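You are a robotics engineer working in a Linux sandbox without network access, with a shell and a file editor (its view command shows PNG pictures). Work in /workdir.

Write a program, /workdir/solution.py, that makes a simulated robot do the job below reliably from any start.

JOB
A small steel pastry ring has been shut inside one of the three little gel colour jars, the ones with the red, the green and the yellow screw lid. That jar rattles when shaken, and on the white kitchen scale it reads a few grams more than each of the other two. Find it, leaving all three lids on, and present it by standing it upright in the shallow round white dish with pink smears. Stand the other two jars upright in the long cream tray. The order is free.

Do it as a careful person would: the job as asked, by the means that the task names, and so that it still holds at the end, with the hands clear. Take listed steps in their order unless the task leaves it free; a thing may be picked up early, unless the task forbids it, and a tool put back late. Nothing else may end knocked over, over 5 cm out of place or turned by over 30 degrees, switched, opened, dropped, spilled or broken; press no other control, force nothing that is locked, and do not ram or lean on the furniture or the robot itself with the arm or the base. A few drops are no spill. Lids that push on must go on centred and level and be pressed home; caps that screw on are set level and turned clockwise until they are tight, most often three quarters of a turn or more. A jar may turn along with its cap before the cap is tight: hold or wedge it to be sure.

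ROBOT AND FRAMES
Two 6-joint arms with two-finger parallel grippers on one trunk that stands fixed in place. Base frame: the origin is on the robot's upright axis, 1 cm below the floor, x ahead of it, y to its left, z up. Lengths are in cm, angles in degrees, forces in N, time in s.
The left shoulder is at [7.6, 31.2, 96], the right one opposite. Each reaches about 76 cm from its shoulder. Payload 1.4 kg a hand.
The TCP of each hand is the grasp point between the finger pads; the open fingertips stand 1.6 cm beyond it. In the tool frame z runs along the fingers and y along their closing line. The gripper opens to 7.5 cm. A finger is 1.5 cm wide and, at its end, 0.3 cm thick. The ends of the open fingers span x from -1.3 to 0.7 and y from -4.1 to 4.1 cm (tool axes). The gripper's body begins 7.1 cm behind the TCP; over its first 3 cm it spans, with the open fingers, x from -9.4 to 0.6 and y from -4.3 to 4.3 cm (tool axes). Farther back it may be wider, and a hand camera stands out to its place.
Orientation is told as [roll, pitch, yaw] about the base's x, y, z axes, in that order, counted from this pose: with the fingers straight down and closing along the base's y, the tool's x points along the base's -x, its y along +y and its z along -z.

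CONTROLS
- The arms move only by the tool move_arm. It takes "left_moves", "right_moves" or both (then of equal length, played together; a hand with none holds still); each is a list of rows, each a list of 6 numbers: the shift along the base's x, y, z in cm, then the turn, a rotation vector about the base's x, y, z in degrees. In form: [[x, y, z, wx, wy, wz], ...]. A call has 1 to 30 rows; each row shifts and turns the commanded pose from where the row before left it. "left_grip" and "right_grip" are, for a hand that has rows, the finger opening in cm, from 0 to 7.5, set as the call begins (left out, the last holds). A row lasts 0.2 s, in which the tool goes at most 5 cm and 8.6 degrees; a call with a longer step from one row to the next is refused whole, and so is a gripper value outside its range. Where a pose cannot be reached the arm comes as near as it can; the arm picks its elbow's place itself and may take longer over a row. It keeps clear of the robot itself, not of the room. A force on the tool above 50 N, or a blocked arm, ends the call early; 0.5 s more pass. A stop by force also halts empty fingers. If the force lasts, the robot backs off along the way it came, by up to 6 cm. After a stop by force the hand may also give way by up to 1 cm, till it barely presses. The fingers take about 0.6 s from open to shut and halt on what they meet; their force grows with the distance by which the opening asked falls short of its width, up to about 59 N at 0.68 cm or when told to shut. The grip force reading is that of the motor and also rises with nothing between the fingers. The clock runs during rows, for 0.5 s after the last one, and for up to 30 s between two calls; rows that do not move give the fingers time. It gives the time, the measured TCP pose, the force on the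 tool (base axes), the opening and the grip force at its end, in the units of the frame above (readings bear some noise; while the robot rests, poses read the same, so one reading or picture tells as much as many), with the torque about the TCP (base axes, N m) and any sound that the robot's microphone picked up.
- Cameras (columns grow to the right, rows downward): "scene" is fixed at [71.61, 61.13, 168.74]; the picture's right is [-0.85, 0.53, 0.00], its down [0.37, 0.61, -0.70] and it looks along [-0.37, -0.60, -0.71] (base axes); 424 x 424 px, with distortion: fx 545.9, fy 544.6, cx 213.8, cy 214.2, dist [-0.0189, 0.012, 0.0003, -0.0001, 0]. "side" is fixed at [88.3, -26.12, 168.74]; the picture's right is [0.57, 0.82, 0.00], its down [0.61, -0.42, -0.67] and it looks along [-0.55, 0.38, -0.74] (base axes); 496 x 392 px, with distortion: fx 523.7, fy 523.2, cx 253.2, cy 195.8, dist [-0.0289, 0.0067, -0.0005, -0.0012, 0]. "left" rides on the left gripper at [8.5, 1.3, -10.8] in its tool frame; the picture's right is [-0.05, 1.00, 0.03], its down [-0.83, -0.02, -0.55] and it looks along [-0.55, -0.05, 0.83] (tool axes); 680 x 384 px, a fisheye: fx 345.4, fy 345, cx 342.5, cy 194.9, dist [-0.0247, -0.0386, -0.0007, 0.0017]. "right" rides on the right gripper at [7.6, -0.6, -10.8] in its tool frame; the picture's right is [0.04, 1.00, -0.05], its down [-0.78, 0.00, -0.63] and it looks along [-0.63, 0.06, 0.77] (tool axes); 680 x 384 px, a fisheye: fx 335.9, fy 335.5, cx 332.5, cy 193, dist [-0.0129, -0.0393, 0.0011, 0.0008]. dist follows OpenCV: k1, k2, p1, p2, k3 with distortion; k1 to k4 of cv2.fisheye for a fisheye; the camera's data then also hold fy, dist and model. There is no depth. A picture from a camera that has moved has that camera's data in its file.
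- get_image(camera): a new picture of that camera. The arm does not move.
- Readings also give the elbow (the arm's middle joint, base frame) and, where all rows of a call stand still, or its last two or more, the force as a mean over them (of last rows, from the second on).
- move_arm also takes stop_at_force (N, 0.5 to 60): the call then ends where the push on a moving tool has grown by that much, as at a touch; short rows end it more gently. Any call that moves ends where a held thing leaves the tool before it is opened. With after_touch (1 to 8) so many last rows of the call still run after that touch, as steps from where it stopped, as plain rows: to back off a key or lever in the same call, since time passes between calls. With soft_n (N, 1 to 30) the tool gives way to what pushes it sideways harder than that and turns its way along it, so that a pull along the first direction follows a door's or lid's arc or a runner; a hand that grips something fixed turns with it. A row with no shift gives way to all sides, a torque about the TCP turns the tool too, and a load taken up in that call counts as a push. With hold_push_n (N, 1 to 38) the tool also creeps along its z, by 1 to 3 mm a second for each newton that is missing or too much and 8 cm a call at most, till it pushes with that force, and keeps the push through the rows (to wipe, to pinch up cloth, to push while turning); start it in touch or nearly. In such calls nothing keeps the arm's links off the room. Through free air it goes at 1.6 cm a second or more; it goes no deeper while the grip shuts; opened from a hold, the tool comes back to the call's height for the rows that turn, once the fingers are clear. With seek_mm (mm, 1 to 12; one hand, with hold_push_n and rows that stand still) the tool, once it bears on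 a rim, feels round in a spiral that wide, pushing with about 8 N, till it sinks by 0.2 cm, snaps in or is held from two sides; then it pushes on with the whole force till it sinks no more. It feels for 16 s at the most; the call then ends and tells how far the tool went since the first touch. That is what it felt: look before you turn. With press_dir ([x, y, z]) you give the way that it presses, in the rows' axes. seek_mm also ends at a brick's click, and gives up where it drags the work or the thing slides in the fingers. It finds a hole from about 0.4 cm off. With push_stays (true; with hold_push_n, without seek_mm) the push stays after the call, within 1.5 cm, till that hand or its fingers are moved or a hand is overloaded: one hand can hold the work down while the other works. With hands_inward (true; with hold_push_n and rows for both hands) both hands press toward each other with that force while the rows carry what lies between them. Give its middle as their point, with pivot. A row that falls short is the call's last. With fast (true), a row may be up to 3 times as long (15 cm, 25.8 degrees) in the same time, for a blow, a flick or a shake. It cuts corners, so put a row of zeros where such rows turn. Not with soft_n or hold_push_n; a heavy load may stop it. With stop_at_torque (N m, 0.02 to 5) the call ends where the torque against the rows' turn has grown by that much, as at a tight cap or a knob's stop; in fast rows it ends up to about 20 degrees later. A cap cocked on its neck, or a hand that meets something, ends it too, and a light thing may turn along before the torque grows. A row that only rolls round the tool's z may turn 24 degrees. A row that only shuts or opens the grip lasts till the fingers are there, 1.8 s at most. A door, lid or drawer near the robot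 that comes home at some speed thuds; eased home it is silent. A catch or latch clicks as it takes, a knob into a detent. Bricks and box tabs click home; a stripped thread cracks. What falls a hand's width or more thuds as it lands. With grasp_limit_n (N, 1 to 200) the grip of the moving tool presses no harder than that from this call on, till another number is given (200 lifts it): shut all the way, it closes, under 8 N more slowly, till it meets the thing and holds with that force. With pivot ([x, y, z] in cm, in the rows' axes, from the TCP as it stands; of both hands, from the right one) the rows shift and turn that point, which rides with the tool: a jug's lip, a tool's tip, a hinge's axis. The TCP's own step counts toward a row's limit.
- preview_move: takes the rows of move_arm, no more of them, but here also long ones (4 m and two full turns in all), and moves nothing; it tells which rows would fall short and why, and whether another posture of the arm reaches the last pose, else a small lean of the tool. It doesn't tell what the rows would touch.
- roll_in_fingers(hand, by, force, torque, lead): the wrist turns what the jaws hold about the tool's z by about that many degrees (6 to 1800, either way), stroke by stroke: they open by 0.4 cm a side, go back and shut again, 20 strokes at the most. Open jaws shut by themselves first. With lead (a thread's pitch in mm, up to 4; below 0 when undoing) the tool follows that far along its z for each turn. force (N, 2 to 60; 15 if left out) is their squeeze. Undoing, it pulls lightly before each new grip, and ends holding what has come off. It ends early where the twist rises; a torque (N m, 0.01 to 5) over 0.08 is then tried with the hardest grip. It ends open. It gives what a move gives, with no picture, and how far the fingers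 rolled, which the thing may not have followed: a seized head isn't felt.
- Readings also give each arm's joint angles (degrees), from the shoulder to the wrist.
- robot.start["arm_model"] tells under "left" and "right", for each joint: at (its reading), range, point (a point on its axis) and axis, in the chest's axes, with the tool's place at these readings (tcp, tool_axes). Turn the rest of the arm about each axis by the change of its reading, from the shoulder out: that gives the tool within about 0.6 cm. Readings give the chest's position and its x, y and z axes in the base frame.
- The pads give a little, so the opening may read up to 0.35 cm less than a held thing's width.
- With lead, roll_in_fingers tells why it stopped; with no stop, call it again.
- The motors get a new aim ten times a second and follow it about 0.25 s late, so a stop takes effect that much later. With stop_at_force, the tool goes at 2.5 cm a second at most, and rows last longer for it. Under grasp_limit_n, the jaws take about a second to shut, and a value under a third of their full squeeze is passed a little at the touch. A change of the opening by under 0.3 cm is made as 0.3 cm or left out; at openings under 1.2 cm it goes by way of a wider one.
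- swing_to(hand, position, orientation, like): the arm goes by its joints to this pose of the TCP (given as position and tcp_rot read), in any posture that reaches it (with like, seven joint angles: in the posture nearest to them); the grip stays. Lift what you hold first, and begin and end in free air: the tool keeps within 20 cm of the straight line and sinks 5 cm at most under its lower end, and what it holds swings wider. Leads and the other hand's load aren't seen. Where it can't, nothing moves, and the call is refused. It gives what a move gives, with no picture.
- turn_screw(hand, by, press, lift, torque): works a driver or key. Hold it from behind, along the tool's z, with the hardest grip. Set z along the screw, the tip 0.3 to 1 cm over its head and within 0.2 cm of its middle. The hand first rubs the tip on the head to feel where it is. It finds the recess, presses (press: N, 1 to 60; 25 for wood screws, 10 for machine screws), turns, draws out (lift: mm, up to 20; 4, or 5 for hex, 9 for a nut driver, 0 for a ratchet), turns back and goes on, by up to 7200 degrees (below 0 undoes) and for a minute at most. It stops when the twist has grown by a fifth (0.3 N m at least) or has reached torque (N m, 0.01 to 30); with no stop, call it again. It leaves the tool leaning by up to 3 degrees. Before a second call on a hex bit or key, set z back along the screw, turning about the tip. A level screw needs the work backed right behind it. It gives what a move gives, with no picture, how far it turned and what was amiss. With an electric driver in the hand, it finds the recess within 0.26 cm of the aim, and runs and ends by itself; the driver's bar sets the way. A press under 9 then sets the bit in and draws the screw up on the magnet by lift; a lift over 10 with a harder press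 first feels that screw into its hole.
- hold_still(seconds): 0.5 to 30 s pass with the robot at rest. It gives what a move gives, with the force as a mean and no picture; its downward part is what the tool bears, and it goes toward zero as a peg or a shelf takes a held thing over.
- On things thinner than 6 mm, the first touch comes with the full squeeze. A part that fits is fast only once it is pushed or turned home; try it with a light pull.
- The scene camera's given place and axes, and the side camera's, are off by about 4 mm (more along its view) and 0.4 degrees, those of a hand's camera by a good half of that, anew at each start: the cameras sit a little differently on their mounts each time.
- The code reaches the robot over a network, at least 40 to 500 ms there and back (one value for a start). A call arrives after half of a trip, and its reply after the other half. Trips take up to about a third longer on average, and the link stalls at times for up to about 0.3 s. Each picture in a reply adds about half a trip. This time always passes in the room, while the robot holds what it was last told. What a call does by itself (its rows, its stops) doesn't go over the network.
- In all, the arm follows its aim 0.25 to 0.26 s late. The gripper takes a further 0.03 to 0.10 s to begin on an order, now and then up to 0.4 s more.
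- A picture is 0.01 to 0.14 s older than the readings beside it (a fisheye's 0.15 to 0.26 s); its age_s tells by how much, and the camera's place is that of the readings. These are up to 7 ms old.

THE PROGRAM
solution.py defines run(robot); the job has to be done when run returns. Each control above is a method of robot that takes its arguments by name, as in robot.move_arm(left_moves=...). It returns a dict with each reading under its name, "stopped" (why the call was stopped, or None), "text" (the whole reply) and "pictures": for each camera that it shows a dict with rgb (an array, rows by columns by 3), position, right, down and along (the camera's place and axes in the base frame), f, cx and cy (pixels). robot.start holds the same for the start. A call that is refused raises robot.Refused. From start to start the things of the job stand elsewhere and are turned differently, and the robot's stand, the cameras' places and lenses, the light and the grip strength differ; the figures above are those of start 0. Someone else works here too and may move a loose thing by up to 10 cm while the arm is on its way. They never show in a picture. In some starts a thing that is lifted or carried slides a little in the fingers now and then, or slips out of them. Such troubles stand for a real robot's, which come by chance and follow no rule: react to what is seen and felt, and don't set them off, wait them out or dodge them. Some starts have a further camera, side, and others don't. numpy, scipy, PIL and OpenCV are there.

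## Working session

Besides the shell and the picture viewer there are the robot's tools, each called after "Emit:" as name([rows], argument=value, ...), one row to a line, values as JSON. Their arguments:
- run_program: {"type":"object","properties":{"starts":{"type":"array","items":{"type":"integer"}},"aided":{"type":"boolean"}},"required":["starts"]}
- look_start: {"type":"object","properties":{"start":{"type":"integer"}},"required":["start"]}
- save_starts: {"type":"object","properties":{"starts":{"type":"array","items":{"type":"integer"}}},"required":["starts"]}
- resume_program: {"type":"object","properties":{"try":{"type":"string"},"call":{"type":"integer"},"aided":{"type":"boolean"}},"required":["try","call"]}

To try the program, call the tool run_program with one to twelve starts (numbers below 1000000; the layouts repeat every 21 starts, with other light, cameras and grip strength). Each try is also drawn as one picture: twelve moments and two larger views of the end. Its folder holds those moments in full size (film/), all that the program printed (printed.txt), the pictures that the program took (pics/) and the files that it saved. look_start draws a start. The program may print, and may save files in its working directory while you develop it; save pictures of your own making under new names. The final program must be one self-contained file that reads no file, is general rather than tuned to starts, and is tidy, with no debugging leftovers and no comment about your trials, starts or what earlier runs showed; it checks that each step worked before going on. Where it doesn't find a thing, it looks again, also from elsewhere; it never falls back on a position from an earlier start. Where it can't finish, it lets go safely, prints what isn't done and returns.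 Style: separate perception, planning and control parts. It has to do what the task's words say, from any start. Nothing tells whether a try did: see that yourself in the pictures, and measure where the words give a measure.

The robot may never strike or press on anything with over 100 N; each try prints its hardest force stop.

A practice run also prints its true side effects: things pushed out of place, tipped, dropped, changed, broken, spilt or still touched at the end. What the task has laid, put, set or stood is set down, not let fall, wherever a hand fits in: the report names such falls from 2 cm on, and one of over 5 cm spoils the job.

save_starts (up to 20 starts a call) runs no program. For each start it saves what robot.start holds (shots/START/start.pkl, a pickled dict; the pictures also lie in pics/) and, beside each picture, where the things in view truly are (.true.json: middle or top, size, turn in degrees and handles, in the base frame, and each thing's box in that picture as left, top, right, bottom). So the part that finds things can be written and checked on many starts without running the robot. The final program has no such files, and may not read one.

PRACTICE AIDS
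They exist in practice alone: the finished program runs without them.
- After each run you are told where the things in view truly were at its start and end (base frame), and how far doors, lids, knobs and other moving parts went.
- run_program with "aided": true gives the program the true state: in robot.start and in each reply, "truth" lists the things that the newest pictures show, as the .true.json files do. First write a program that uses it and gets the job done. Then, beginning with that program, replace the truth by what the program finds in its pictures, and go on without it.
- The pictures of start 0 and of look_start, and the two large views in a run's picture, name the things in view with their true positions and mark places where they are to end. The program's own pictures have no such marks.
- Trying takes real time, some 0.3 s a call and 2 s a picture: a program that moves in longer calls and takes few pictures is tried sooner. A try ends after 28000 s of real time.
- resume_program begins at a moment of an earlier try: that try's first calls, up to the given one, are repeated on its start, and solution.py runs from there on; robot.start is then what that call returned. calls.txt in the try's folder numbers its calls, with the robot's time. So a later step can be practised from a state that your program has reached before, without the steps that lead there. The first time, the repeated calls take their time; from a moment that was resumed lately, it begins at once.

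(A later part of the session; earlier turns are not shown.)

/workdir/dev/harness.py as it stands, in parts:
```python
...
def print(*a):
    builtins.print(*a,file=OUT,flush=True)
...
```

Emit:
run_program(starts=[1020,1021,1022,1023,1024,1025,1026,1027,1028,1029,1032,1036])

```text
start 1020: the program ran to its end; ended at 380 s after 358 calls; force stops 0; side effects: none; picture: runs/019_start1020/film.png
truly, at the start (base frame, cm): gel color jar middle [60.4, 10.8, 91.3], turned -84.0 degrees; pot tray top [45.1, 24.7, 89.5], turned -78.0 degrees; gel color jar middle [60.3, 20.0, 91.3], turned -78.0 degrees; gel color jar middle [61.5, 2.6, 91.3], turned -85.0 degrees; mixing dish middle [44.6, 2.7, 89.9], turned 113.0 degrees; kitchen scale tare button middle [47.5, -21.6, 91.1], slid to -0.0 (shut 0.0, open 0.2); pot tray middle [45.1, 24.7, 89.9], turned -78.0 degrees; teaspoon middle [53.4, -34.9, 89.9], turned -52.0 degrees; kitchen scale middle [56.2, -16.1, 90.1], turned -90.0 degrees; jar lid middle [60.3, 20.0, 93.2], turned -78.0 degrees; top supply cabinet drawer middle [65.6, -10.5, 76.3], slid to 0.0 (shut 0.0, open 47.5); jar lid middle [60.4, 10.8, 93.2], turned -84.0 degrees; jar lid middle [61.5, 2.6, 93.2], turned -85.0 degrees; right island cupboard door middle [40.8, 30.5, 49.8], turned to 0.0 degrees (shut 0.0, open 108.0); second supply cabinet drawer middle [65.6, -10.5, 62.1], slid to 0.0 (shut 0.0, open 47.5); wide brush middle [79.5, -5.2, 89.8], turned 91.0 degrees
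truly, at the end (base frame, cm): gel color jar middle [44.9, 29.1, 91.7], turned -90.0 degrees; pot tray top [45.1, 24.7, 89.5], turned -78.0 degrees; gel color jar middle [45.9, 20.8, 91.7], turned -79.0 degrees; gel color jar middle [44.3, 2.8, 91.7], turned -71.0 degrees; mixing dish middle [44.6, 2.7, 89.9], turned 113.0 degrees; jar lid middle [44.9, 29.1, 93.6], turned -90.0 degrees; jar lid middle [45.9, 20.8, 93.6], turned -79.0 degrees; pot tray middle [45.1, 24.7, 89.9], turned -78.0 degrees; kitchen scale tare button middle [47.5, -21.6, 91.1], slid to -0.0 (shut 0.0, open 0.2); teaspoon middle [53.4, -34.9, 89.9], turned -52.0 degrees; jar lid middle [44.3, 2.8, 93.6], turned -71.0 degrees; kitchen scale middle [56.2, -16.1, 90.1], turned -90.0 degrees
truly, parts that move: kitchen scale tare button slides from 0 (shut) to 2 (open) mm: -0 at the start, -0 to -0 on the way, -0 at the end; top supply cabinet drawer slides from 0 (shut) to 475 (open) mm: 0 at the start, 0 to 0 on the way, 0 at the end; right island cupboard door turns from 0 (shut) to 108 (open) degrees: 0 at the start, 0 to 0 on the way, 0 at the end; second supply cabinet drawer slides from 0 (shut) to 475 (open) mm: 0 at the start, 0 to 0 on the way, 0 at the end
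The green jar weighs 53 g.
The red jar weighs 47 g.
The yellow jar weighs 47 g.
Done: the green jar stands in the dish, the other two in the tray.

start 1021: the program ran to its end; ended at 523 s after 419 calls; force stops 0; side effects: none; picture: runs/019_start1021/film.png
truly, at the start (base frame, cm): gel color jar middle [54.5, 14.8, 91.2], turned -75.0 degrees; pot tray top [39.7, 12.4, 89.4], turned 73.0 degrees; gel color jar middle [53.3, 2.0, 91.2], turned -78.0 degrees; gel color jar middle [56.0, -5.8, 91.2], turned -86.0 degrees; mixing dish middle [41.4, -8.3, 89.8], turned -173.0 degrees; kitchen scale tare button middle [48.6, -36.1, 91.0], slid to -0.0 (shut 0.0, open 0.2); kitchen scale middle [55.3, -28.4, 90.0], turned -73.0 degrees; teaspoon middle [56.6, -46.5, 89.8], turned -20.0 degrees; top supply cabinet drawer middle [60.9, -19.7, 76.2], slid to 0.0 (shut 0.0, open 47.5); jar lid middle [56.0, -5.8, 93.1], turned -86.0 degrees; jar lid middle [53.3, 2.0, 93.1], turned -78.0 degrees; pot tray middle [39.7, 12.4, 89.8], turned 73.0 degrees; second supply cabinet drawer middle [60.9, -19.7, 62.0], slid to 0.0 (shut 0.0, open 47.5)
truly, at the end (base frame, cm): gel color jar middle [41.3, 17.7, 91.6], turned -77.0 degrees; pot tray top [39.7, 12.4, 89.4], turned 73.0 degrees; gel color jar middle [37.6, 10.0, 91.6], turned -56.0 degrees; gel color jar middle [41.2, -7.9, 91.6], turned -74.0 degrees; mixing dish middle [41.4, -8.3, 89.8], turned -173.0 degrees; jar lid middle [41.3, 17.7, 93.5], turned -77.0 degrees; kitchen scale tare button middle [48.6, -36.1, 91.0], slid to -0.0 (shut 0.0, open 0.2); jar lid middle [37.6, 10.0, 93.5], turned -56.0 degrees; pot tray middle [39.7, 12.4, 89.8], turned 73.0 degrees; kitchen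 scale middle [55.3, -28.4, 90.0], turned -73.0 degrees; jar lid middle [41.2, -7.9, 93.5], turned -74.0 degrees; teaspoon middle [56.6, -46.5, 89.8], turned -20.0 degrees
truly, parts that move: kitchen scale tare button slides from 0 (shut) to 2 (open) mm: -0 at the start, -0 to -0 on the way, -0 at the end; top supply cabinet drawer slides from 0 (shut) to 475 (open) mm: 0 at the start, 0 to 0 on the way, 0 at the end; second supply cabinet drawer slides from 0 (shut) to 475 (open) mm: 0 at the start, 0 to 0 on the way, 0 at the end; right island cupboard door turns from 0 (shut) to 108 (open) degrees: 0 at the start, 0 to 0 on the way, 0 at the end
The green jar weighs 53 g.
The yellow jar weighs 47 g.
The red jar weighs 47 g.
Done: the green jar stands in the dish, the other two in the tray.

start 1022: the program ran to its end; ended at 363 s after 391 calls; force stops 0; side effects: none; picture: runs/019_start1022/film.png
truly, at the start (base frame, cm): gel color jar middle [53.3, 14.9, 92.8], turned -85.0 degrees; pot tray top [41.8, 11.1, 91.0], turned 100.0 degrees; gel color jar middle [53.2, 1.7, 92.8], turned -103.0 degrees; gel color jar middle [55.5, -8.4, 92.8], turned -73.0 degrees; mixing dish middle [41.4, -6.9, 91.5], turned 84.0 degrees; kitchen scale tare button middle [45.7, -24.5, 92.6], slid to -0.0 (shut 0.0, open 0.2); kitchen scale middle [55.8, -25.9, 91.6], turned -131.0 degrees; teaspoon middle [57.6, -43.4, 91.4], turned -37.0 degrees; top supply cabinet drawer middle [60.6, -19.5, 77.9], slid to 0.0 (shut 0.0, open 47.5); jar lid middle [55.5, -8.4, 94.7], turned -73.0 degrees; jar lid middle [53.2, 1.7, 94.7], turned -103.0 degrees; second supply cabinet drawer middle [60.6, -19.5, 63.7], slid to 0.0 (shut 0.0, open 47.5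); pot tray middle [41.8, 11.1, 91.4], turned 100.0 degrees; wide brush middle [73.6, -14.0, 91.4], turned 96.0 degrees; jar lid middle [53.3, 14.9, 94.7], turned -85.0 degrees
truly, at the end (base frame, cm): gel color jar middle [40.5, 15.4, 93.2], turned -80.0 degrees; pot tray top [41.8, 11.1, 91.0], turned 100.0 degrees; gel color jar middle [42.2, 7.0, 93.2], turned -88.0 degrees; gel color jar middle [41.5, -6.9, 93.2], turned -68.0 degrees; mixing dish middle [41.4, -6.9, 91.5], turned 84.0 degrees; kitchen scale tare button middle [45.7, -24.5, 92.6], slid to -0.0 (shut 0.0, open 0.2); jar lid middle [40.5, 15.4, 95.1], turned -80.0 degrees; pot tray middle [41.8, 11.1, 91.4], turned 100.0 degrees; kitchen scale middle [55.8, -25.9, 91.6], turned -131.0 degrees; jar lid middle [42.2, 7.0, 95.1], turned -88.0 degrees; jar lid middle [41.5, -6.9, 95.1], turned -68.0 degrees; teaspoon middle [57.6, -43.4, 91.4], turned -37.0 degrees
truly, parts that move: kitchen scale tare button slides from 0 (shut) to 2 (open) mm: -0 at the start, -0 to -0 on the way, -0 at the end; top supply cabinet drawer slides from 0 (shut) to 475 (open) mm: 0 at the start, 0 to 0 on the way, 0 at the end; second supply cabinet drawer slides from 0 (shut) to 475 (open) mm: 0 at the start, 0 to 0 on the way, 0 at the end; right island cupboard door turns from 0 (shut) to 108 (open) degrees: 0 at the start, 0 to 0 on the way, 0 at the end
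The green jar weighs 52 g.
The yellow jar weighs 47 g.
The red jar weighs 47 g.
Done: the green jar stands in the dish, the other two in the tray.

start 1023: the program ran to its end; ended at 552 s after 438 calls; force stops 0; side effects: none; picture: runs/019_start1023/film.png
truly, at the start (base frame, cm): gel color jar middle [65.9, -5.6, 93.0], turned -99.0 degrees; pot tray top [53.9, 17.9, 91.2], turned 99.0 degrees; gel color jar middle [67.9, 15.2, 93.0], turned -77.0 degrees; gel color jar middle [65.9, 3.7, 93.0], turned -94.0 degrees; mixing dish middle [52.4, -7.2, 91.6], turned 156.0 degrees; pot tray middle [53.9, 17.9, 91.6], turned 99.0 degrees; kitchen scale tare button middle [59.9, -31.5, 92.8], slid to -0.0 (shut 0.0, open 0.2); kitchen scale middle [66.7, -23.9, 91.8], turned -75.0 degrees; teaspoon middle [62.0, -47.3, 91.6], turned 8.0 degrees; jar lid middle [67.9, 15.2, 94.9], turned -77.0 degrees; top supply cabinet drawer middle [71.9, -18.8, 78.0], slid to 0.0 (shut 0.0, open 47.5); jar lid middle [65.9, -5.6, 94.9], turned -99.0 degrees; jar lid middle [65.9, 3.7, 94.9], turned -94.0 degrees; right island cupboard door middle [50.7, 24.1, 51.5], turned to 0.0 degrees (shut 0.0, open 108.0); second supply cabinet drawer middle [71.9, -18.8, 63.8], slid to 0.0 (shut 0.0, open 47.5); left island cupboard door middle [49.8, 52.9, 51.5], turned to 0.0 degrees (shut 0.0, open 108.0)
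truly, at the end (base frame, cm): gel color jar middle [54.2, 13.3, 93.4], turned -91.0 degrees; pot tray top [53.9, 17.9, 91.2], turned 99.0 degrees; gel color jar middle [53.1, 21.8, 93.4], turned -69.0 degrees; gel color jar middle [52.5, -7.0, 93.4], turned -109.0 degrees; mixing dish middle [52.4, -7.2, 91.6], turned 156.0 degrees; jar lid middle [53.1, 21.8, 95.3], turned -69.0 degrees; kitchen scale tare button middle [59.9, -31.5, 92.8], slid to -0.0 (shut 0.0, open 0.2); pot tray middle [53.9, 17.9, 91.6], turned 99.0 degrees; jar lid middle [54.2, 13.3, 95.3], turned -91.0 degrees; jar lid middle [52.5, -7.0, 95.3], turned -109.0 degrees; teaspoon middle [62.0, -47.3, 91.6], turned 8.0 degrees
truly, parts that move: kitchen scale tare button slides from 0 (shut) to 2 (open) mm: -0 at the start, -0 to -0 on the way, -0 at the end; top supply cabinet drawer slides from 0 (shut) to 475 (open) mm: 0 at the start, 0 to 0 on the way, 0 at the end; right island cupboard door turns from 0 (shut) to 108 (open) degrees: 0 at the start, 0 to 0 on the way, 0 at the end; second supply cabinet drawer slides from 0 (shut) to 475 (open) mm: 0 at the start, 0 to 0 on the way, 0 at the end; left island cupboard door turns from 0 (shut) to 108 (open) degrees: 0 at the start, 0 to 0 on the way, 0 at the end
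The red jar weighs 44 g.
The green jar weighs 50 g.
The yellow jar weighs 44 g.
Done: the green jar stands in the dish, the other two in the tray.

start 1024: the program ran to its end; ended at 320 s after 323 calls; force stops 0; side effects: none; picture: runs/019_start1024/film.png
truly, at the start (base frame, cm): gel color jar middle [50.8, -17.9, 92.0], turned -114.0 degrees; pot tray top [45.3, 5.4, 90.2], turned -104.0 degrees; gel color jar middle [52.6, -11.3, 92.0], turned -80.0 degrees; gel color jar middle [54.1, -1.6, 92.0], turned -98.0 degrees; mixing dish middle [38.1, -11.5, 90.6], turned 147.0 degrees; kitchen scale tare button middle [35.1, -45.2, 91.8], slid to -0.0 (shut 0.0, open 0.2); teaspoon middle [40.6, -53.6, 90.6], turned 7.0 degrees; kitchen scale middle [43.2, -39.0, 90.8], turned -85.0 degrees; pot tray middle [45.3, 5.4, 90.6], turned -104.0 degrees; jar lid middle [54.1, -1.6, 93.9], turned -98.0 degrees; jar lid middle [50.8, -17.9, 93.9], turned -114.0 degrees; top supply cabinet drawer middle [55.0, -32.4, 77.0], slid to 0.0 (shut 0.0, open 47.5)
truly, at the end (base frame, cm): gel color jar middle [43.8, 0.7, 92.4], turned -91.0 degrees; pot tray top [45.3, 5.4, 90.2], turned -104.0 degrees; gel color jar middle [46.0, 10.3, 92.4], turned -59.0 degrees; gel color jar middle [37.5, -11.6, 92.4], turned -99.0 degrees; mixing dish middle [38.1, -11.5, 90.6], turned 147.0 degrees; kitchen scale tare button middle [35.1, -45.2, 91.8], slid to -0.0 (shut 0.0, open 0.2); kitchen scale middle [43.2, -39.0, 90.8], turned -85.0 degrees; teaspoon middle [40.6, -53.6, 90.6], turned 7.0 degrees; jar lid middle [37.5, -11.6, 94.3], turned -99.0 degrees; jar lid middle [46.0, 10.3, 94.3], turned -59.0 degrees; pot tray middle [45.3,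 5.4, 90.6], turned -104.0 degrees; jar lid middle [43.8, 0.7, 94.3], turned -91.0 degrees; wide brush middle [66.8, -30.5, 90.5], turned 80.0 degrees; top supply cabinet drawer middle [55.0, -32.4, 77.0], slid to 0.0 (shut 0.0, open 47.5)
truly, parts that move: kitchen scale tare button slides from 0 (shut) to 2 (open) mm: -0 at the start, -0 to -0 on the way, -0 at the end; top supply cabinet drawer slides from 0 (shut) to 475 (open) mm: 0 at the start, 0 to 0 on the way, 0 at the end; second supply cabinet drawer slides from 0 (shut) to 475 (open) mm: 0 at the start, 0 to 0 on the way, 0 at the end; right island cupboard door turns from 0 (shut) to 108 (open) degrees: 0 at the start, 0 to 0 on the way, 0 at the end
The red jar weighs 44 g.
The yellow jar weighs 46 g.
The green jar weighs 51 g.
Done: the green jar stands in the dish, the other two in the tray.

start 1025: the program ran to its end; ended at 294 s after 316 calls; force stops 0; side effects: none; picture: runs/019_start1025/film.png
truly, at the start (base frame, cm): gel color jar middle [53.8, -12.8, 91.4], turned -111.0 degrees; pot tray top [39.9, 20.3, 89.6], turned -106.0 degrees; gel color jar middle [54.7, 0.8, 91.4], turned -91.0 degrees; gel color jar middle [53.1, 9.1, 91.4], turned -94.0 degrees; mixing dish middle [42.4, -0.9, 90.0], turned -117.0 degrees; pot tray middle [39.9, 20.3, 90.0], turned -106.0 degrees; kitchen scale tare button middle [34.6, -24.8, 91.2], slid to -0.0 (shut 0.0, open 0.2); teaspoon middle [48.3, -48.3, 90.0], turned -67.0 degrees; kitchen scale middle [44.8, -25.9, 90.2], turned -129.0 degrees; jar lid middle [53.1, 9.1, 93.3], turned -94.0 degrees; jar lid middle [54.7, 0.8, 93.3], turned -91.0 degrees
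truly, at the end (base frame, cm): gel color jar middle [39.6, 14.9, 91.8], turned -79.0 degrees; pot tray top [39.9, 20.3, 89.6], turned -106.0 degrees; gel color jar middle [41.0, 22.5, 91.8], turned -69.0 degrees; gel color jar middle [41.9, -1.1, 91.8], turned -96.0 degrees; mixing dish middle [42.4, -0.9, 90.0], turned -117.0 degrees; kitchen scale tare button middle [34.6, -24.8, 91.2], slid to -0.0 (shut 0.0, open 0.2); jar lid middle [41.0, 22.5, 93.7], turned -69.0 degrees; kitchen scale middle [44.8, -25.9, 90.2], turned -129.0 degrees; pot tray middle [39.9, 20.3, 90.0], turned -106.0 degrees; jar lid middle [39.6, 14.9, 93.7], turned -79.0 degrees; teaspoon middle [48.3, -48.3, 90.0], turned -67.0 degrees; jar lid middle [41.9, -1.1, 93.7], turned -96.0 degrees
truly, parts that move: kitchen scale tare button slides from 0 (shut) to 2 (open) mm: -0 at the start, -0 to -0 on the way, -0 at the end; top supply cabinet drawer slides from 0 (shut) to 475 (open) mm: 0 at the start, 0 to 0 on the way, 0 at the end; second supply cabinet drawer slides from 0 (shut) to 475 (open) mm: 0 at the start, 0 to 0 on the way, 0 at the end; right island cupboard door turns from 0 (shut) to 108 (open) degrees: 0 at the start, 0 to 0 on the way, 0 at the end
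The red jar weighs 46 g.
The yellow jar weighs 44 g.
The green jar weighs 52 g.
Done: the green jar stands in the dish, the other two in the tray.

start 1026: the program ran to its end; ended at 458 s after 352 calls; force stops 0; side effects: none; picture: runs/019_start1026/film.png
truly, at the start (base frame, cm): gel color jar middle [62.1, -9.9, 92.8], turned -89.0 degrees; pot tray top [50.2, 13.1, 91.0], turned -105.0 degrees; gel color jar middle [62.6, 6.8, 92.8], turned -87.0 degrees; gel color jar middle [60.2, -3.2, 92.8], turned -94.0 degrees; mixing dish middle [47.1, -5.7, 91.5], turned 155.0 degrees; kitchen scale tare button middle [44.6, -30.8, 92.6], slid to -0.0 (shut 0.0, open 0.2); kitchen scale middle [52.2, -23.9, 91.6], turned -80.0 degrees; pot tray middle [50.2, 13.1, 91.4], turned -105.0 degrees; teaspoon middle [58.5, -49.4, 91.4], turned 28.0 degrees; top supply cabinet drawer middle [63.8, -24.1, 77.9], slid to 0.0 (shut 0.0, open 47.5); jar lid middle [62.1, -9.9, 94.7], turned -89.0 degrees; jar lid middle [62.6, 6.8, 94.7], turned -87.0 degrees; jar lid middle [60.2, -3.2, 94.7], turned -94.0 degrees; right island cupboard door middle [45.4, 20.1, 51.3], turned to 0.0 degrees (shut 0.0, open 108.0); second supply cabinet drawer middle [63.8, -24.1, 63.7], slid to 0.0 (shut 0.0, open 47.5); left island cupboard door middle [46.3, 48.9, 51.3], turned to 0.0 degrees (shut 0.0, open 108.0)
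truly, at the end (base frame, cm): gel color jar middle [48.5, 8.8, 93.2], turned -66.0 degrees; pot tray top [50.2, 13.1, 91.0], turned -105.0 degrees; gel color jar middle [51.4, 16.1, 93.2], turned -91.0 degrees; gel color jar middle [46.6, -5.7, 93.2], turned -89.0 degrees; mixing dish middle [47.1, -5.7, 91.5], turned 155.0 degrees; kitchen scale tare button middle [44.6, -30.8, 92.6], slid to -0.0 (shut 0.0, open 0.2); kitchen scale middle [52.2, -23.9, 91.6], turned -80.0 degrees; jar lid middle [51.4, 16.1, 95.1], turned -91.0 degrees; jar lid middle [48.5, 8.8, 95.1], turned -66.0 degrees; pot tray middle [50.2, 13.1, 91.4], turned -105.0 degrees; jar lid middle [46.6, -5.7, 95.1], turned -89.0 degrees; teaspoon middle [58.5, -49.4, 91.4], turned 28.0 degrees
truly, parts that move: kitchen scale tare button slides from 0 (shut) to 2 (open) mm: -0 at the start, -0 to -0 on the way, -0 at the end; top supply cabinet drawer slides from 0 (shut) to 475 (open) mm: 0 at the start, 0 to 0 on the way, 0 at the end; right island cupboard door turns from 0 (shut) to 108 (open) degrees: 0 at the start, 0 to 0 on the way, 0 at the end; second supply cabinet drawer slides from 0 (shut) to 475 (open) mm: 0 at the start, 0 to 0 on the way, 0 at the end; left island cupboard door turns from 0 (shut) to 108 (open) degrees: 0 at the start, 0 to 0 on the way, 0 at the end
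The red jar weighs 44 g.
The green jar weighs 51 g.
The yellow jar weighs 44 g.
Done: the green jar stands in the dish, the other two in the tray.

start 1027: the program ran to its end; ended at 361 s after 359 calls; force stops 0; side effects: none; picture: runs/019_start1027/film.png
truly, at the start (base frame, cm): gel color jar middle [60.6, -2.9, 91.5], turned -97.0 degrees; pot tray top [50.9, 8.2, 89.7], turned 90.0 degrees; gel color jar middle [62.6, -11.8, 91.5], turned -112.0 degrees; gel color jar middle [64.0, 9.0, 91.5], turned -109.0 degrees; mixing dish middle [50.2, -10.4, 90.1], turned -22.0 degrees; kitchen scale tare button middle [46.5, -36.4, 91.3], slid to -0.0 (shut 0.0, open 0.2); kitchen scale middle [53.2, -28.7, 90.3], turned -74.0 degrees; pot tray middle [50.9, 8.2, 90.1], turned 90.0 degrees; jar lid middle [64.0, 9.0, 93.4], turned -109.0 degrees; teaspoon middle [56.6, -51.3, 90.1], turned -24.0 degrees; top supply cabinet drawer middle [65.1, -26.9, 76.5], slid to 0.0 (shut 0.0, open 47.5); jar lid middle [62.6, -11.8, 93.4], turned -112.0 degrees; bag of sugar middle [61.9, 33.3, 57.9], turned -60.0 degrees; jar lid middle [60.6, -2.9, 93.4], turned -97.0 degrees; right island cupboard door middle [48.7, 18.1, 50.0], turned to 0.0 degrees (shut 0.0, open 108.0); left island cupboard door middle [51.0, 46.8, 50.0], turned to 0.0 degrees (shut 0.0, open 108.0)
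truly, at the end (base frame, cm): gel color jar middle [50.9, 11.9, 91.9], turned -93.0 degrees; pot tray top [50.9, 8.3, 89.7], turned 90.0 degrees; gel color jar middle [50.3, 2.5, 91.9], turned -93.0 degrees; gel color jar middle [49.2, -10.2, 91.9], turned -122.0 degrees; mixing dish middle [50.2, -10.4, 90.1], turned -22.0 degrees; kitchen scale tare button middle [46.5, -36.4, 91.3], slid to -0.0 (shut 0.0, open 0.2); kitchen scale middle [53.2, -28.7, 90.3], turned -74.0 degrees; jar lid middle [50.9, 11.9, 93.8], turned -93.0 degrees; jar lid middle [49.2, -10.2, 93.8], turned -122.0 degrees; teaspoon middle [56.6, -51.3, 90.1], turned -24.0 degrees; pot tray middle [50.9, 8.3, 90.1], turned 90.0 degrees; jar lid middle [50.3, 2.5, 93.8], turned -93.0 degrees
truly, parts that move: kitchen scale tare button slides from 0 (shut) to 2 (open) mm: -0 at the start, -0 to -0 on the way, -0 at the end; top supply cabinet drawer slides from 0 (shut) to 475 (open) mm: 0 at the start, 0 to 0 on the way, 0 at the end; right island cupboard door turns from 0 (shut) to 108 (open) degrees: 0 at the start, 0 to 0 on the way, 0 at the end; left island cupboard door turns from 0 (shut) to 108 (open) degrees: 0 at the start, 0 to 0 on the way, 0 at the end; second supply cabinet drawer slides from 0 (shut) to 475 (open) mm: 0 at the start, 0 to 0 on the way, 0 at the end
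The yellow jar weighs 44 g.
The red jar weighs 45 g.
The green jar weighs 50 g.
Done: the green jar stands in the dish, the other two in the tray.

start 1028: the program ran to its end; ended at 435 s after 401 calls; force stops 0; side effects: none; picture: runs/019_start1028/film.png
truly, at the start (base frame, cm): gel color jar middle [62.9, 7.8, 92.6], turned -111.0 degrees; pot tray top [49.3, 18.8, 90.8], turned -90.0 degrees; gel color jar middle [58.3, -12.9, 92.6], turned -114.0 degrees; gel color jar middle [60.3, -5.9, 92.6], turned -96.0 degrees; mixing dish middle [47.0, -10.1, 91.3], turned 77.0 degrees; kitchen scale middle [49.5, -31.0, 91.4], turned -41.0 degrees; pot tray middle [49.3, 18.8, 91.2], turned -90.0 degrees; kitchen scale tare button middle [48.1, -41.1, 92.5], slid to -0.0 (shut 0.0, open 0.2); jar lid middle [58.3, -12.9, 94.5], turned -114.0 degrees; top supply cabinet drawer middle [61.9, -26.6, 77.7], slid to 0.0 (shut 0.0, open 47.5); teaspoon middle [49.8, -52.7, 91.3], turned 5.0 degrees; jar lid middle [60.3, -5.9, 94.5], turned -96.0 degrees; jar lid middle [62.9, 7.8, 94.5], turned -111.0 degrees; second supply cabinet drawer middle [61.9, -26.6, 63.5], slid to 0.0 (shut 0.0, open 47.5); right island cupboard door middle [47.0, 18.9, 51.1], turned to 0.0 degrees (shut 0.0, open 108.0)
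truly, at the end (base frame, cm): gel color jar middle [49.5, 23.3, 93.0], turned -71.0 degrees; pot tray top [49.4, 18.8, 90.8], turned -90.0 degrees; gel color jar middle [49.1, 14.3, 93.0], turned -86.0 degrees; gel color jar middle [46.7, -10.3, 93.0], turned -95.0 degrees; mixing dish middle [47.0, -10.0, 91.3], turned 77.0 degrees; kitchen scale tare button middle [48.1, -41.1, 92.5], slid to -0.0 (shut 0.0, open 0.2); kitchen scale middle [49.5, -31.0, 91.4], turned -41.0 degrees; jar lid middle [49.5, 23.3, 94.9], turned -71.0 degrees; pot tray middle [49.4, 18.8, 91.2], turned -90.0 degrees; jar lid middle [49.1, 14.3, 94.9], turned -86.0 degrees; teaspoon middle [49.8, -52.7, 91.3], turned 5.0 degrees; jar lid middle [46.7, -10.3, 94.9], turned -95.0 degrees
truly, parts that move: kitchen scale tare button slides from 0 (shut) to 2 (open) mm: -0 at the start, -0 to -0 on the way, -0 at the end; top supply cabinet drawer slides from 0 (shut) to 475 (open) mm: 0 at the start, 0 to 0 on the way, 0 at the end; second supply cabinet drawer slides from 0 (shut) to 475 (open) mm: 0 at the start, 0 to 0 on the way, 0 at the end; right island cupboard door turns from 0 (shut) to 108 (open) degrees: 0 at the start, 0 to 0 on the way, 0 at the end
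The yellow jar weighs 44 g.
The green jar weighs 51 g.
The red jar weighs 44 g.
Done: the green jar stands in the dish, the other two in the tray.

start 1029: the program ran to its end; ended at 333 s after 317 calls; force stops 0; side effects: none; picture: runs/019_start1029/film.png
truly, at the start (base frame, cm): gel color jar middle [53.8, 20.4, 93.1], turned -72.0 degrees; pot tray top [38.5, 18.3, 91.3], turned 111.0 degrees; gel color jar middle [56.6, -3.1, 93.1], turned -100.0 degrees; gel color jar middle [56.2, 8.4, 93.1], turned -71.0 degrees; mixing dish middle [42.9, -0.6, 91.7], turned -155.0 degrees; kitchen scale tare button middle [42.7, -21.0, 92.9], slid to -0.0 (shut 0.0, open 0.2); kitchen scale middle [52.7, -19.4, 91.9], turned -114.0 degrees; teaspoon middle [53.8, -36.7, 91.7], turned -41.0 degrees; pot tray middle [38.5, 18.3, 91.7], turned 111.0 degrees; top supply cabinet drawer middle [61.1, -13.9, 78.1], slid to 0.0 (shut 0.0, open 47.5); jar lid middle [56.6, -3.1, 95.0], turned -100.0 degrees; jar lid middle [53.8, 20.4, 95.0], turned -72.0 degrees; second supply cabinet drawer middle [61.1, -13.9, 63.9], slid to 0.0 (shut 0.0, open 47.5)
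truly, at the end (base frame, cm): gel color jar middle [37.5, 22.4, 93.5], turned -76.0 degrees; pot tray top [38.5, 18.3, 91.3], turned 111.0 degrees; gel color jar middle [39.3, 13.8, 93.5], turned -77.0 degrees; gel color jar middle [43.2, -0.2, 93.5], turned -68.0 degrees; mixing dish middle [43.5, -0.1, 91.7], turned -155.0 degrees; jar lid middle [37.5, 22.4, 95.4], turned -76.0 degrees; kitchen scale tare button middle [42.7, -21.0, 92.9], slid to -0.0 (shut 0.0, open 0.2); pot tray middle [38.5, 18.3, 91.7], turned 111.0 degrees; jar lid middle [39.3, 13.8, 95.4], turned -77.0 degrees; teaspoon middle [53.8, -36.7, 91.7], turned -41.0 degrees; kitchen scale middle [52.7, -19.4, 91.9], turned -114.0 degrees; jar lid middle [43.2, -0.2, 95.4], turned -68.0 degrees
truly, parts that move: kitchen scale tare button slides from 0 (shut) to 2 (open) mm: -0 at the start, -0 to -0 on the way, -0 at the end; top supply cabinet drawer slides from 0 (shut) to 475 (open) mm: 0 at the start, 0 to 0 on the way, 0 at the end; second supply cabinet drawer slides from 0 (shut) to 475 (open) mm: 0 at the start, 0 to 0 on the way, 0 at the end; right island cupboard door turns from 0 (shut) to 108 (open) degrees: 0 at the start, 0 to 0 on the way, 0 at the end
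The yellow jar weighs 45 g.
The green jar weighs 50 g.
The red jar weighs 44 g.
Done: the green jar stands in the dish, the other two in the tray.

start 1032: the program ran to its end; ended at 303 s after 304 calls; force stops 0; side effects: none; picture: runs/019_start1032/film.png
truly, at the start (base frame, cm): gel color jar middle [54.1, -7.7, 91.3], turned -75.0 degrees; pot tray top [46.0, 12.3, 89.5], turned -95.0 degrees; gel color jar middle [54.9, 1.8, 91.3], turned -92.0 degrees; gel color jar middle [56.5, 10.7, 91.3], turned -80.0 degrees; mixing dish middle [45.3, -7.3, 89.9], turned -21.0 degrees; kitchen scale tare button middle [38.6, -31.7, 91.1], slid to -0.0 (shut 0.0, open 0.2); kitchen scale middle [46.9, -25.7, 90.1], turned -87.0 degrees; pot tray middle [46.0, 12.3, 89.9], turned -95.0 degrees; teaspoon middle [51.3, -44.5, 89.9], turned -71.0 degrees; top supply cabinet drawer middle [58.2, -22.3, 76.3], slid to 0.0 (shut 0.0, open 47.5); jar lid middle [54.1, -7.7, 93.2], turned -75.0 degrees; jar lid middle [56.5, 10.7, 93.2], turned -80.0 degrees; jar lid middle [54.9, 1.8, 93.2], turned -92.0 degrees; second supply cabinet drawer middle [58.2, -22.3, 62.1], slid to 0.0 (shut 0.0, open 47.5); right island cupboard door middle [39.3, 21.7, 49.8], turned to 0.0 degrees (shut 0.0, open 108.0); wide brush middle [73.1, -21.2, 89.8], turned 110.0 degrees
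truly, at the end (base frame, cm): gel color jar middle [45.7, 7.8, 91.7], turned -57.0 degrees; pot tray top [46.0, 12.3, 89.5], turned -95.0 degrees; gel color jar middle [46.8, 16.8, 91.7], turned -78.0 degrees; gel color jar middle [44.9, -7.3, 91.7], turned -91.0 degrees; mixing dish middle [45.3, -7.3, 89.9], turned -21.0 degrees; kitchen scale tare button middle [38.6, -31.7, 91.1], slid to -0.0 (shut 0.0, open 0.2); kitchen scale middle [46.9, -25.7, 90.1], turned -87.0 degrees; jar lid middle [46.8, 16.8, 93.6], turned -78.0 degrees; teaspoon middle [51.3, -44.5, 89.9], turned -71.0 degrees; jar lid middle [44.9, -7.3, 93.6], turned -91.0 degrees; pot tray middle [46.0, 12.3, 89.9], turned -95.0 degrees; jar lid middle [45.7, 7.8, 93.6], turned -57.0 degrees
truly, parts that move: kitchen scale tare button slides from 0 (shut) to 2 (open) mm: -0 at the start, -0 to -0 on the way, -0 at the end; top supply cabinet drawer slides from 0 (shut) to 475 (open) mm: 0 at the start, 0 to 0 on the way, 0 at the end; second supply cabinet drawer slides from 0 (shut) to 475 (open) mm: 0 at the start, 0 to 0 on the way, 0 at the end; right island cupboard door turns from 0 (shut) to 108 (open) degrees: 0 at the start, 0 to 0 on the way, 0 at the end
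The red jar weighs 46 g.
The yellow jar weighs 47 g.
The green jar weighs 53 g.
Done: the green jar stands in the dish, the other two in the tray.

start 1036: the program ran to its end; ended at 374 s after 348 calls; force stops 0; side effects: none; picture: runs/019_start1036/film.png
truly, at the start (base frame, cm): gel color jar middle [59.0, 15.5, 91.2], turned -92.0 degrees; pot tray top [47.7, 14.9, 89.4], turned -89.0 degrees; gel color jar middle [61.6, -7.6, 91.2], turned -106.0 degrees; gel color jar middle [61.2, 3.9, 91.2], turned -76.0 degrees; mixing dish middle [44.3, -3.6, 89.9], turned -2.0 degrees; kitchen scale tare button middle [53.2, -32.0, 91.1], slid to -0.0 (shut 0.0, open 0.2); pot tray middle [47.7, 14.9, 89.8], turned -89.0 degrees; kitchen scale middle [60.1, -24.4, 90.0], turned -75.0 degrees; jar lid middle [59.0, 15.5, 93.1], turned -92.0 degrees; teaspoon middle [60.2, -46.7, 89.9], turned -1.0 degrees; top supply cabinet drawer middle [64.8, -18.7, 76.3], slid to 0.0 (shut 0.0, open 47.5); jar lid middle [61.6, -7.6, 93.1], turned -106.0 degrees; jar lid middle [61.2, 3.9, 93.1], turned -76.0 degrees; right island cupboard door middle [43.0, 23.9, 49.7], turned to 0.0 degrees (shut 0.0, open 108.0); second supply cabinet drawer middle [64.8, -18.7, 62.1], slid to 0.0 (shut 0.0, open 47.5)
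truly, at the end (base frame, cm): gel color jar middle [47.8, 17.3, 91.6], turned -90.0 degrees; pot tray top [47.7, 14.9, 89.4], turned -89.0 degrees; gel color jar middle [47.7, 10.7, 91.6], turned -86.0 degrees; gel color jar middle [44.5, -3.3, 91.6], turned -86.0 degrees; mixing dish middle [44.3, -3.6, 89.9], turned -2.0 degrees; jar lid middle [47.8, 17.3, 93.5], turned -90.0 degrees; kitchen scale tare button middle [53.2, -32.0, 91.1], slid to -0.0 (shut 0.0, open 0.2); pot tray middle [47.7, 14.9, 89.8], turned -89.0 degrees; jar lid middle [47.7, 10.7, 93.5], turned -86.0 degrees; jar lid middle [44.5, -3.3, 93.5], turned -86.0 degrees; kitchen scale middle [60.1, -24.4, 90.0], turned -75.0 degrees; teaspoon middle [60.2, -46.7, 89.9], turned -1.0 degrees
truly, parts that move: kitchen scale tare button slides from 0 (shut) to 2 (open) mm: -0 at the start, -0 to -0 on the way, -0 at the end; top supply cabinet drawer slides from 0 (shut) to 475 (open) mm: 0 at the start, 0 to 0 on the way, 0 at the end; right island cupboard door turns from 0 (shut) to 108 (open) degrees: 0 at the start, 0 to 0 on the way, 0 at the end; second supply cabinet drawer slides from 0 (shut) to 475 (open) mm: 0 at the start, 0 to 0 on the way, 0 at the end
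The yellow jar weighs 47 g.
The green jar weighs 53 g.
The red jar weighs 47 g.
Done: the green jar stands in the dish, the other two in the tray.
```

View /workdir/runs/019_start1027/film.png

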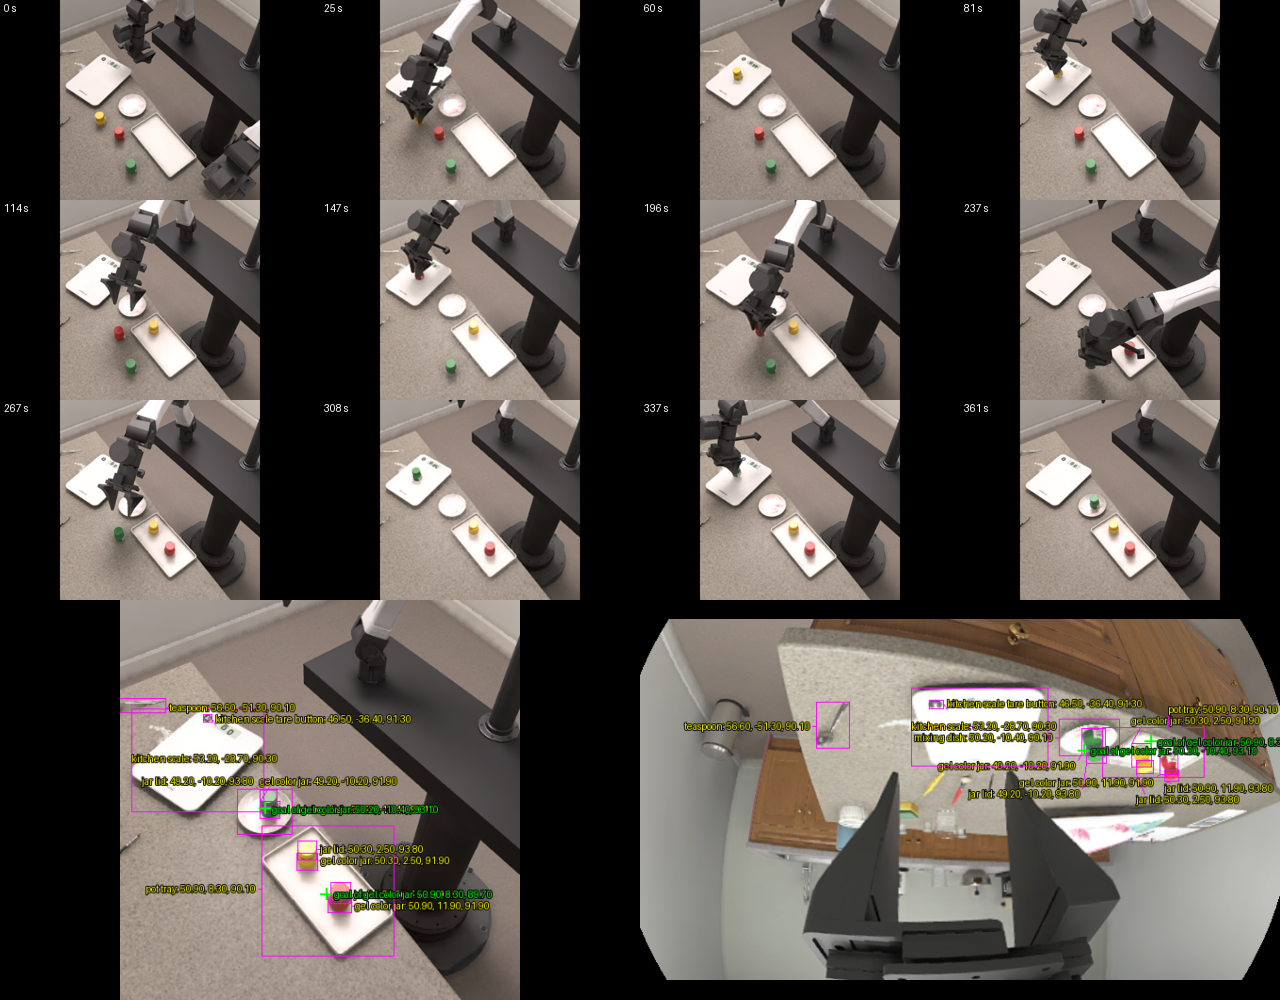

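```bash
cd /workdir/dev; cp final.py final_v3.py; for r in 014 016; do for d in ../runs/${r}_*; do echo -n "$(basename $d): slips $(grep -c -E 'Setback.*(slipped|left the tool)' $d/out.txt) moved $(grep -c -E "moved \[.[a-z]" $d/out.txt) | "; done; done
```

```text
014_start21: slips 0 moved 0 | 014_start22: slips 0 moved 0 | 014_start23: slips 0 moved 4 | 014_start25: slips 0 moved 16 | 014_start26: slips 0 moved 2 | 014_start28: slips 1 moved 0 | 014_start29: slips 0 moved 2 | 014_start30: slips 0 moved 0 | 014_start31: slips 1 moved 0 | 014_start32: slips 0 moved 0 | 014_start33: slips 0 moved 0 | 014_start34: slips 1 moved 0 | 016_start23: slips 0 moved 0 | 016_start25: slips 0 moved 0 | 016_start28: slips 2 moved 0 | 016_start34: slips 0 moved 1 | 016_start35: slips 0 moved 0 | 016_start36: slips 1 moved 0 | 016_start37: slips 1 moved 0 | 016_start38: slips 0 moved 0 | 016_start39: slips 0 moved 0 | 016_start40: slips 1 moved 0 | 016_start41: slips 0 moved 0 | 016_start45: slips 1 moved 0 | 
```

```bash
cd /workdir/runs; grep -B3 -A6 -E "moved \[.[a-z]" 016_start34/out.txt | cut -c1-220; python3 - <<'E'
import glob,re,numpy as np
for f in sorted(glob.glob('/workdir/runs/*/out.txt')):
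    if '/015_' in f or '/017_' in f: continue
    for l in open(f):
        m=re.match(r'\s*!(MOVED|JAR) (\w+) (\[.*?\]) (\[.*?\])(.*)',l)
        if m:
            a,b=np.array(eval(m[3])),np.array(eval(m[4]))
            if np.linalg.norm((a-b)[:2])>1.5 and abs(a[2]-b[2])<0.3: print(f.split('/')[-2],l.strip()[:170])
E
```

```text
   #183 aim 0.19 [-0.4  0.2  0. ]
   #185 aim 0.21 [-0.4  0.1 -0.2]
   hang [-0.1 -0.3 -0.2]  2.94 foot 3.5 tilt 0
   #204 watch unseen ['dish'] moved ['green'] dz -0.4 common [-0.1 -0.1] rel [ 0.   3.8 41.7  0.1  0.4  0.2] tilts [] bare 107
   hang [-0.  -0.   0.1]  2.94 foot 3.5 tilt 1
   #209 watch unseen ['dish'] moved [] 
   hang [-0.   0.   0.1]  2.94 foot 3.4 tilt 1
   #210 aimflat True [-1.   0.1  0.4]
   touch True 0.9 yellow [38.3, 9.6] tray [-3.1  0.5] foot 0.4 tilt 1 2.94
229.9 #220 survey dz -0.3 common [-0.1 -0. ] rel [0.1 0.1 0.1 0.1 0.3 0.2] tilts [] bare 91
```

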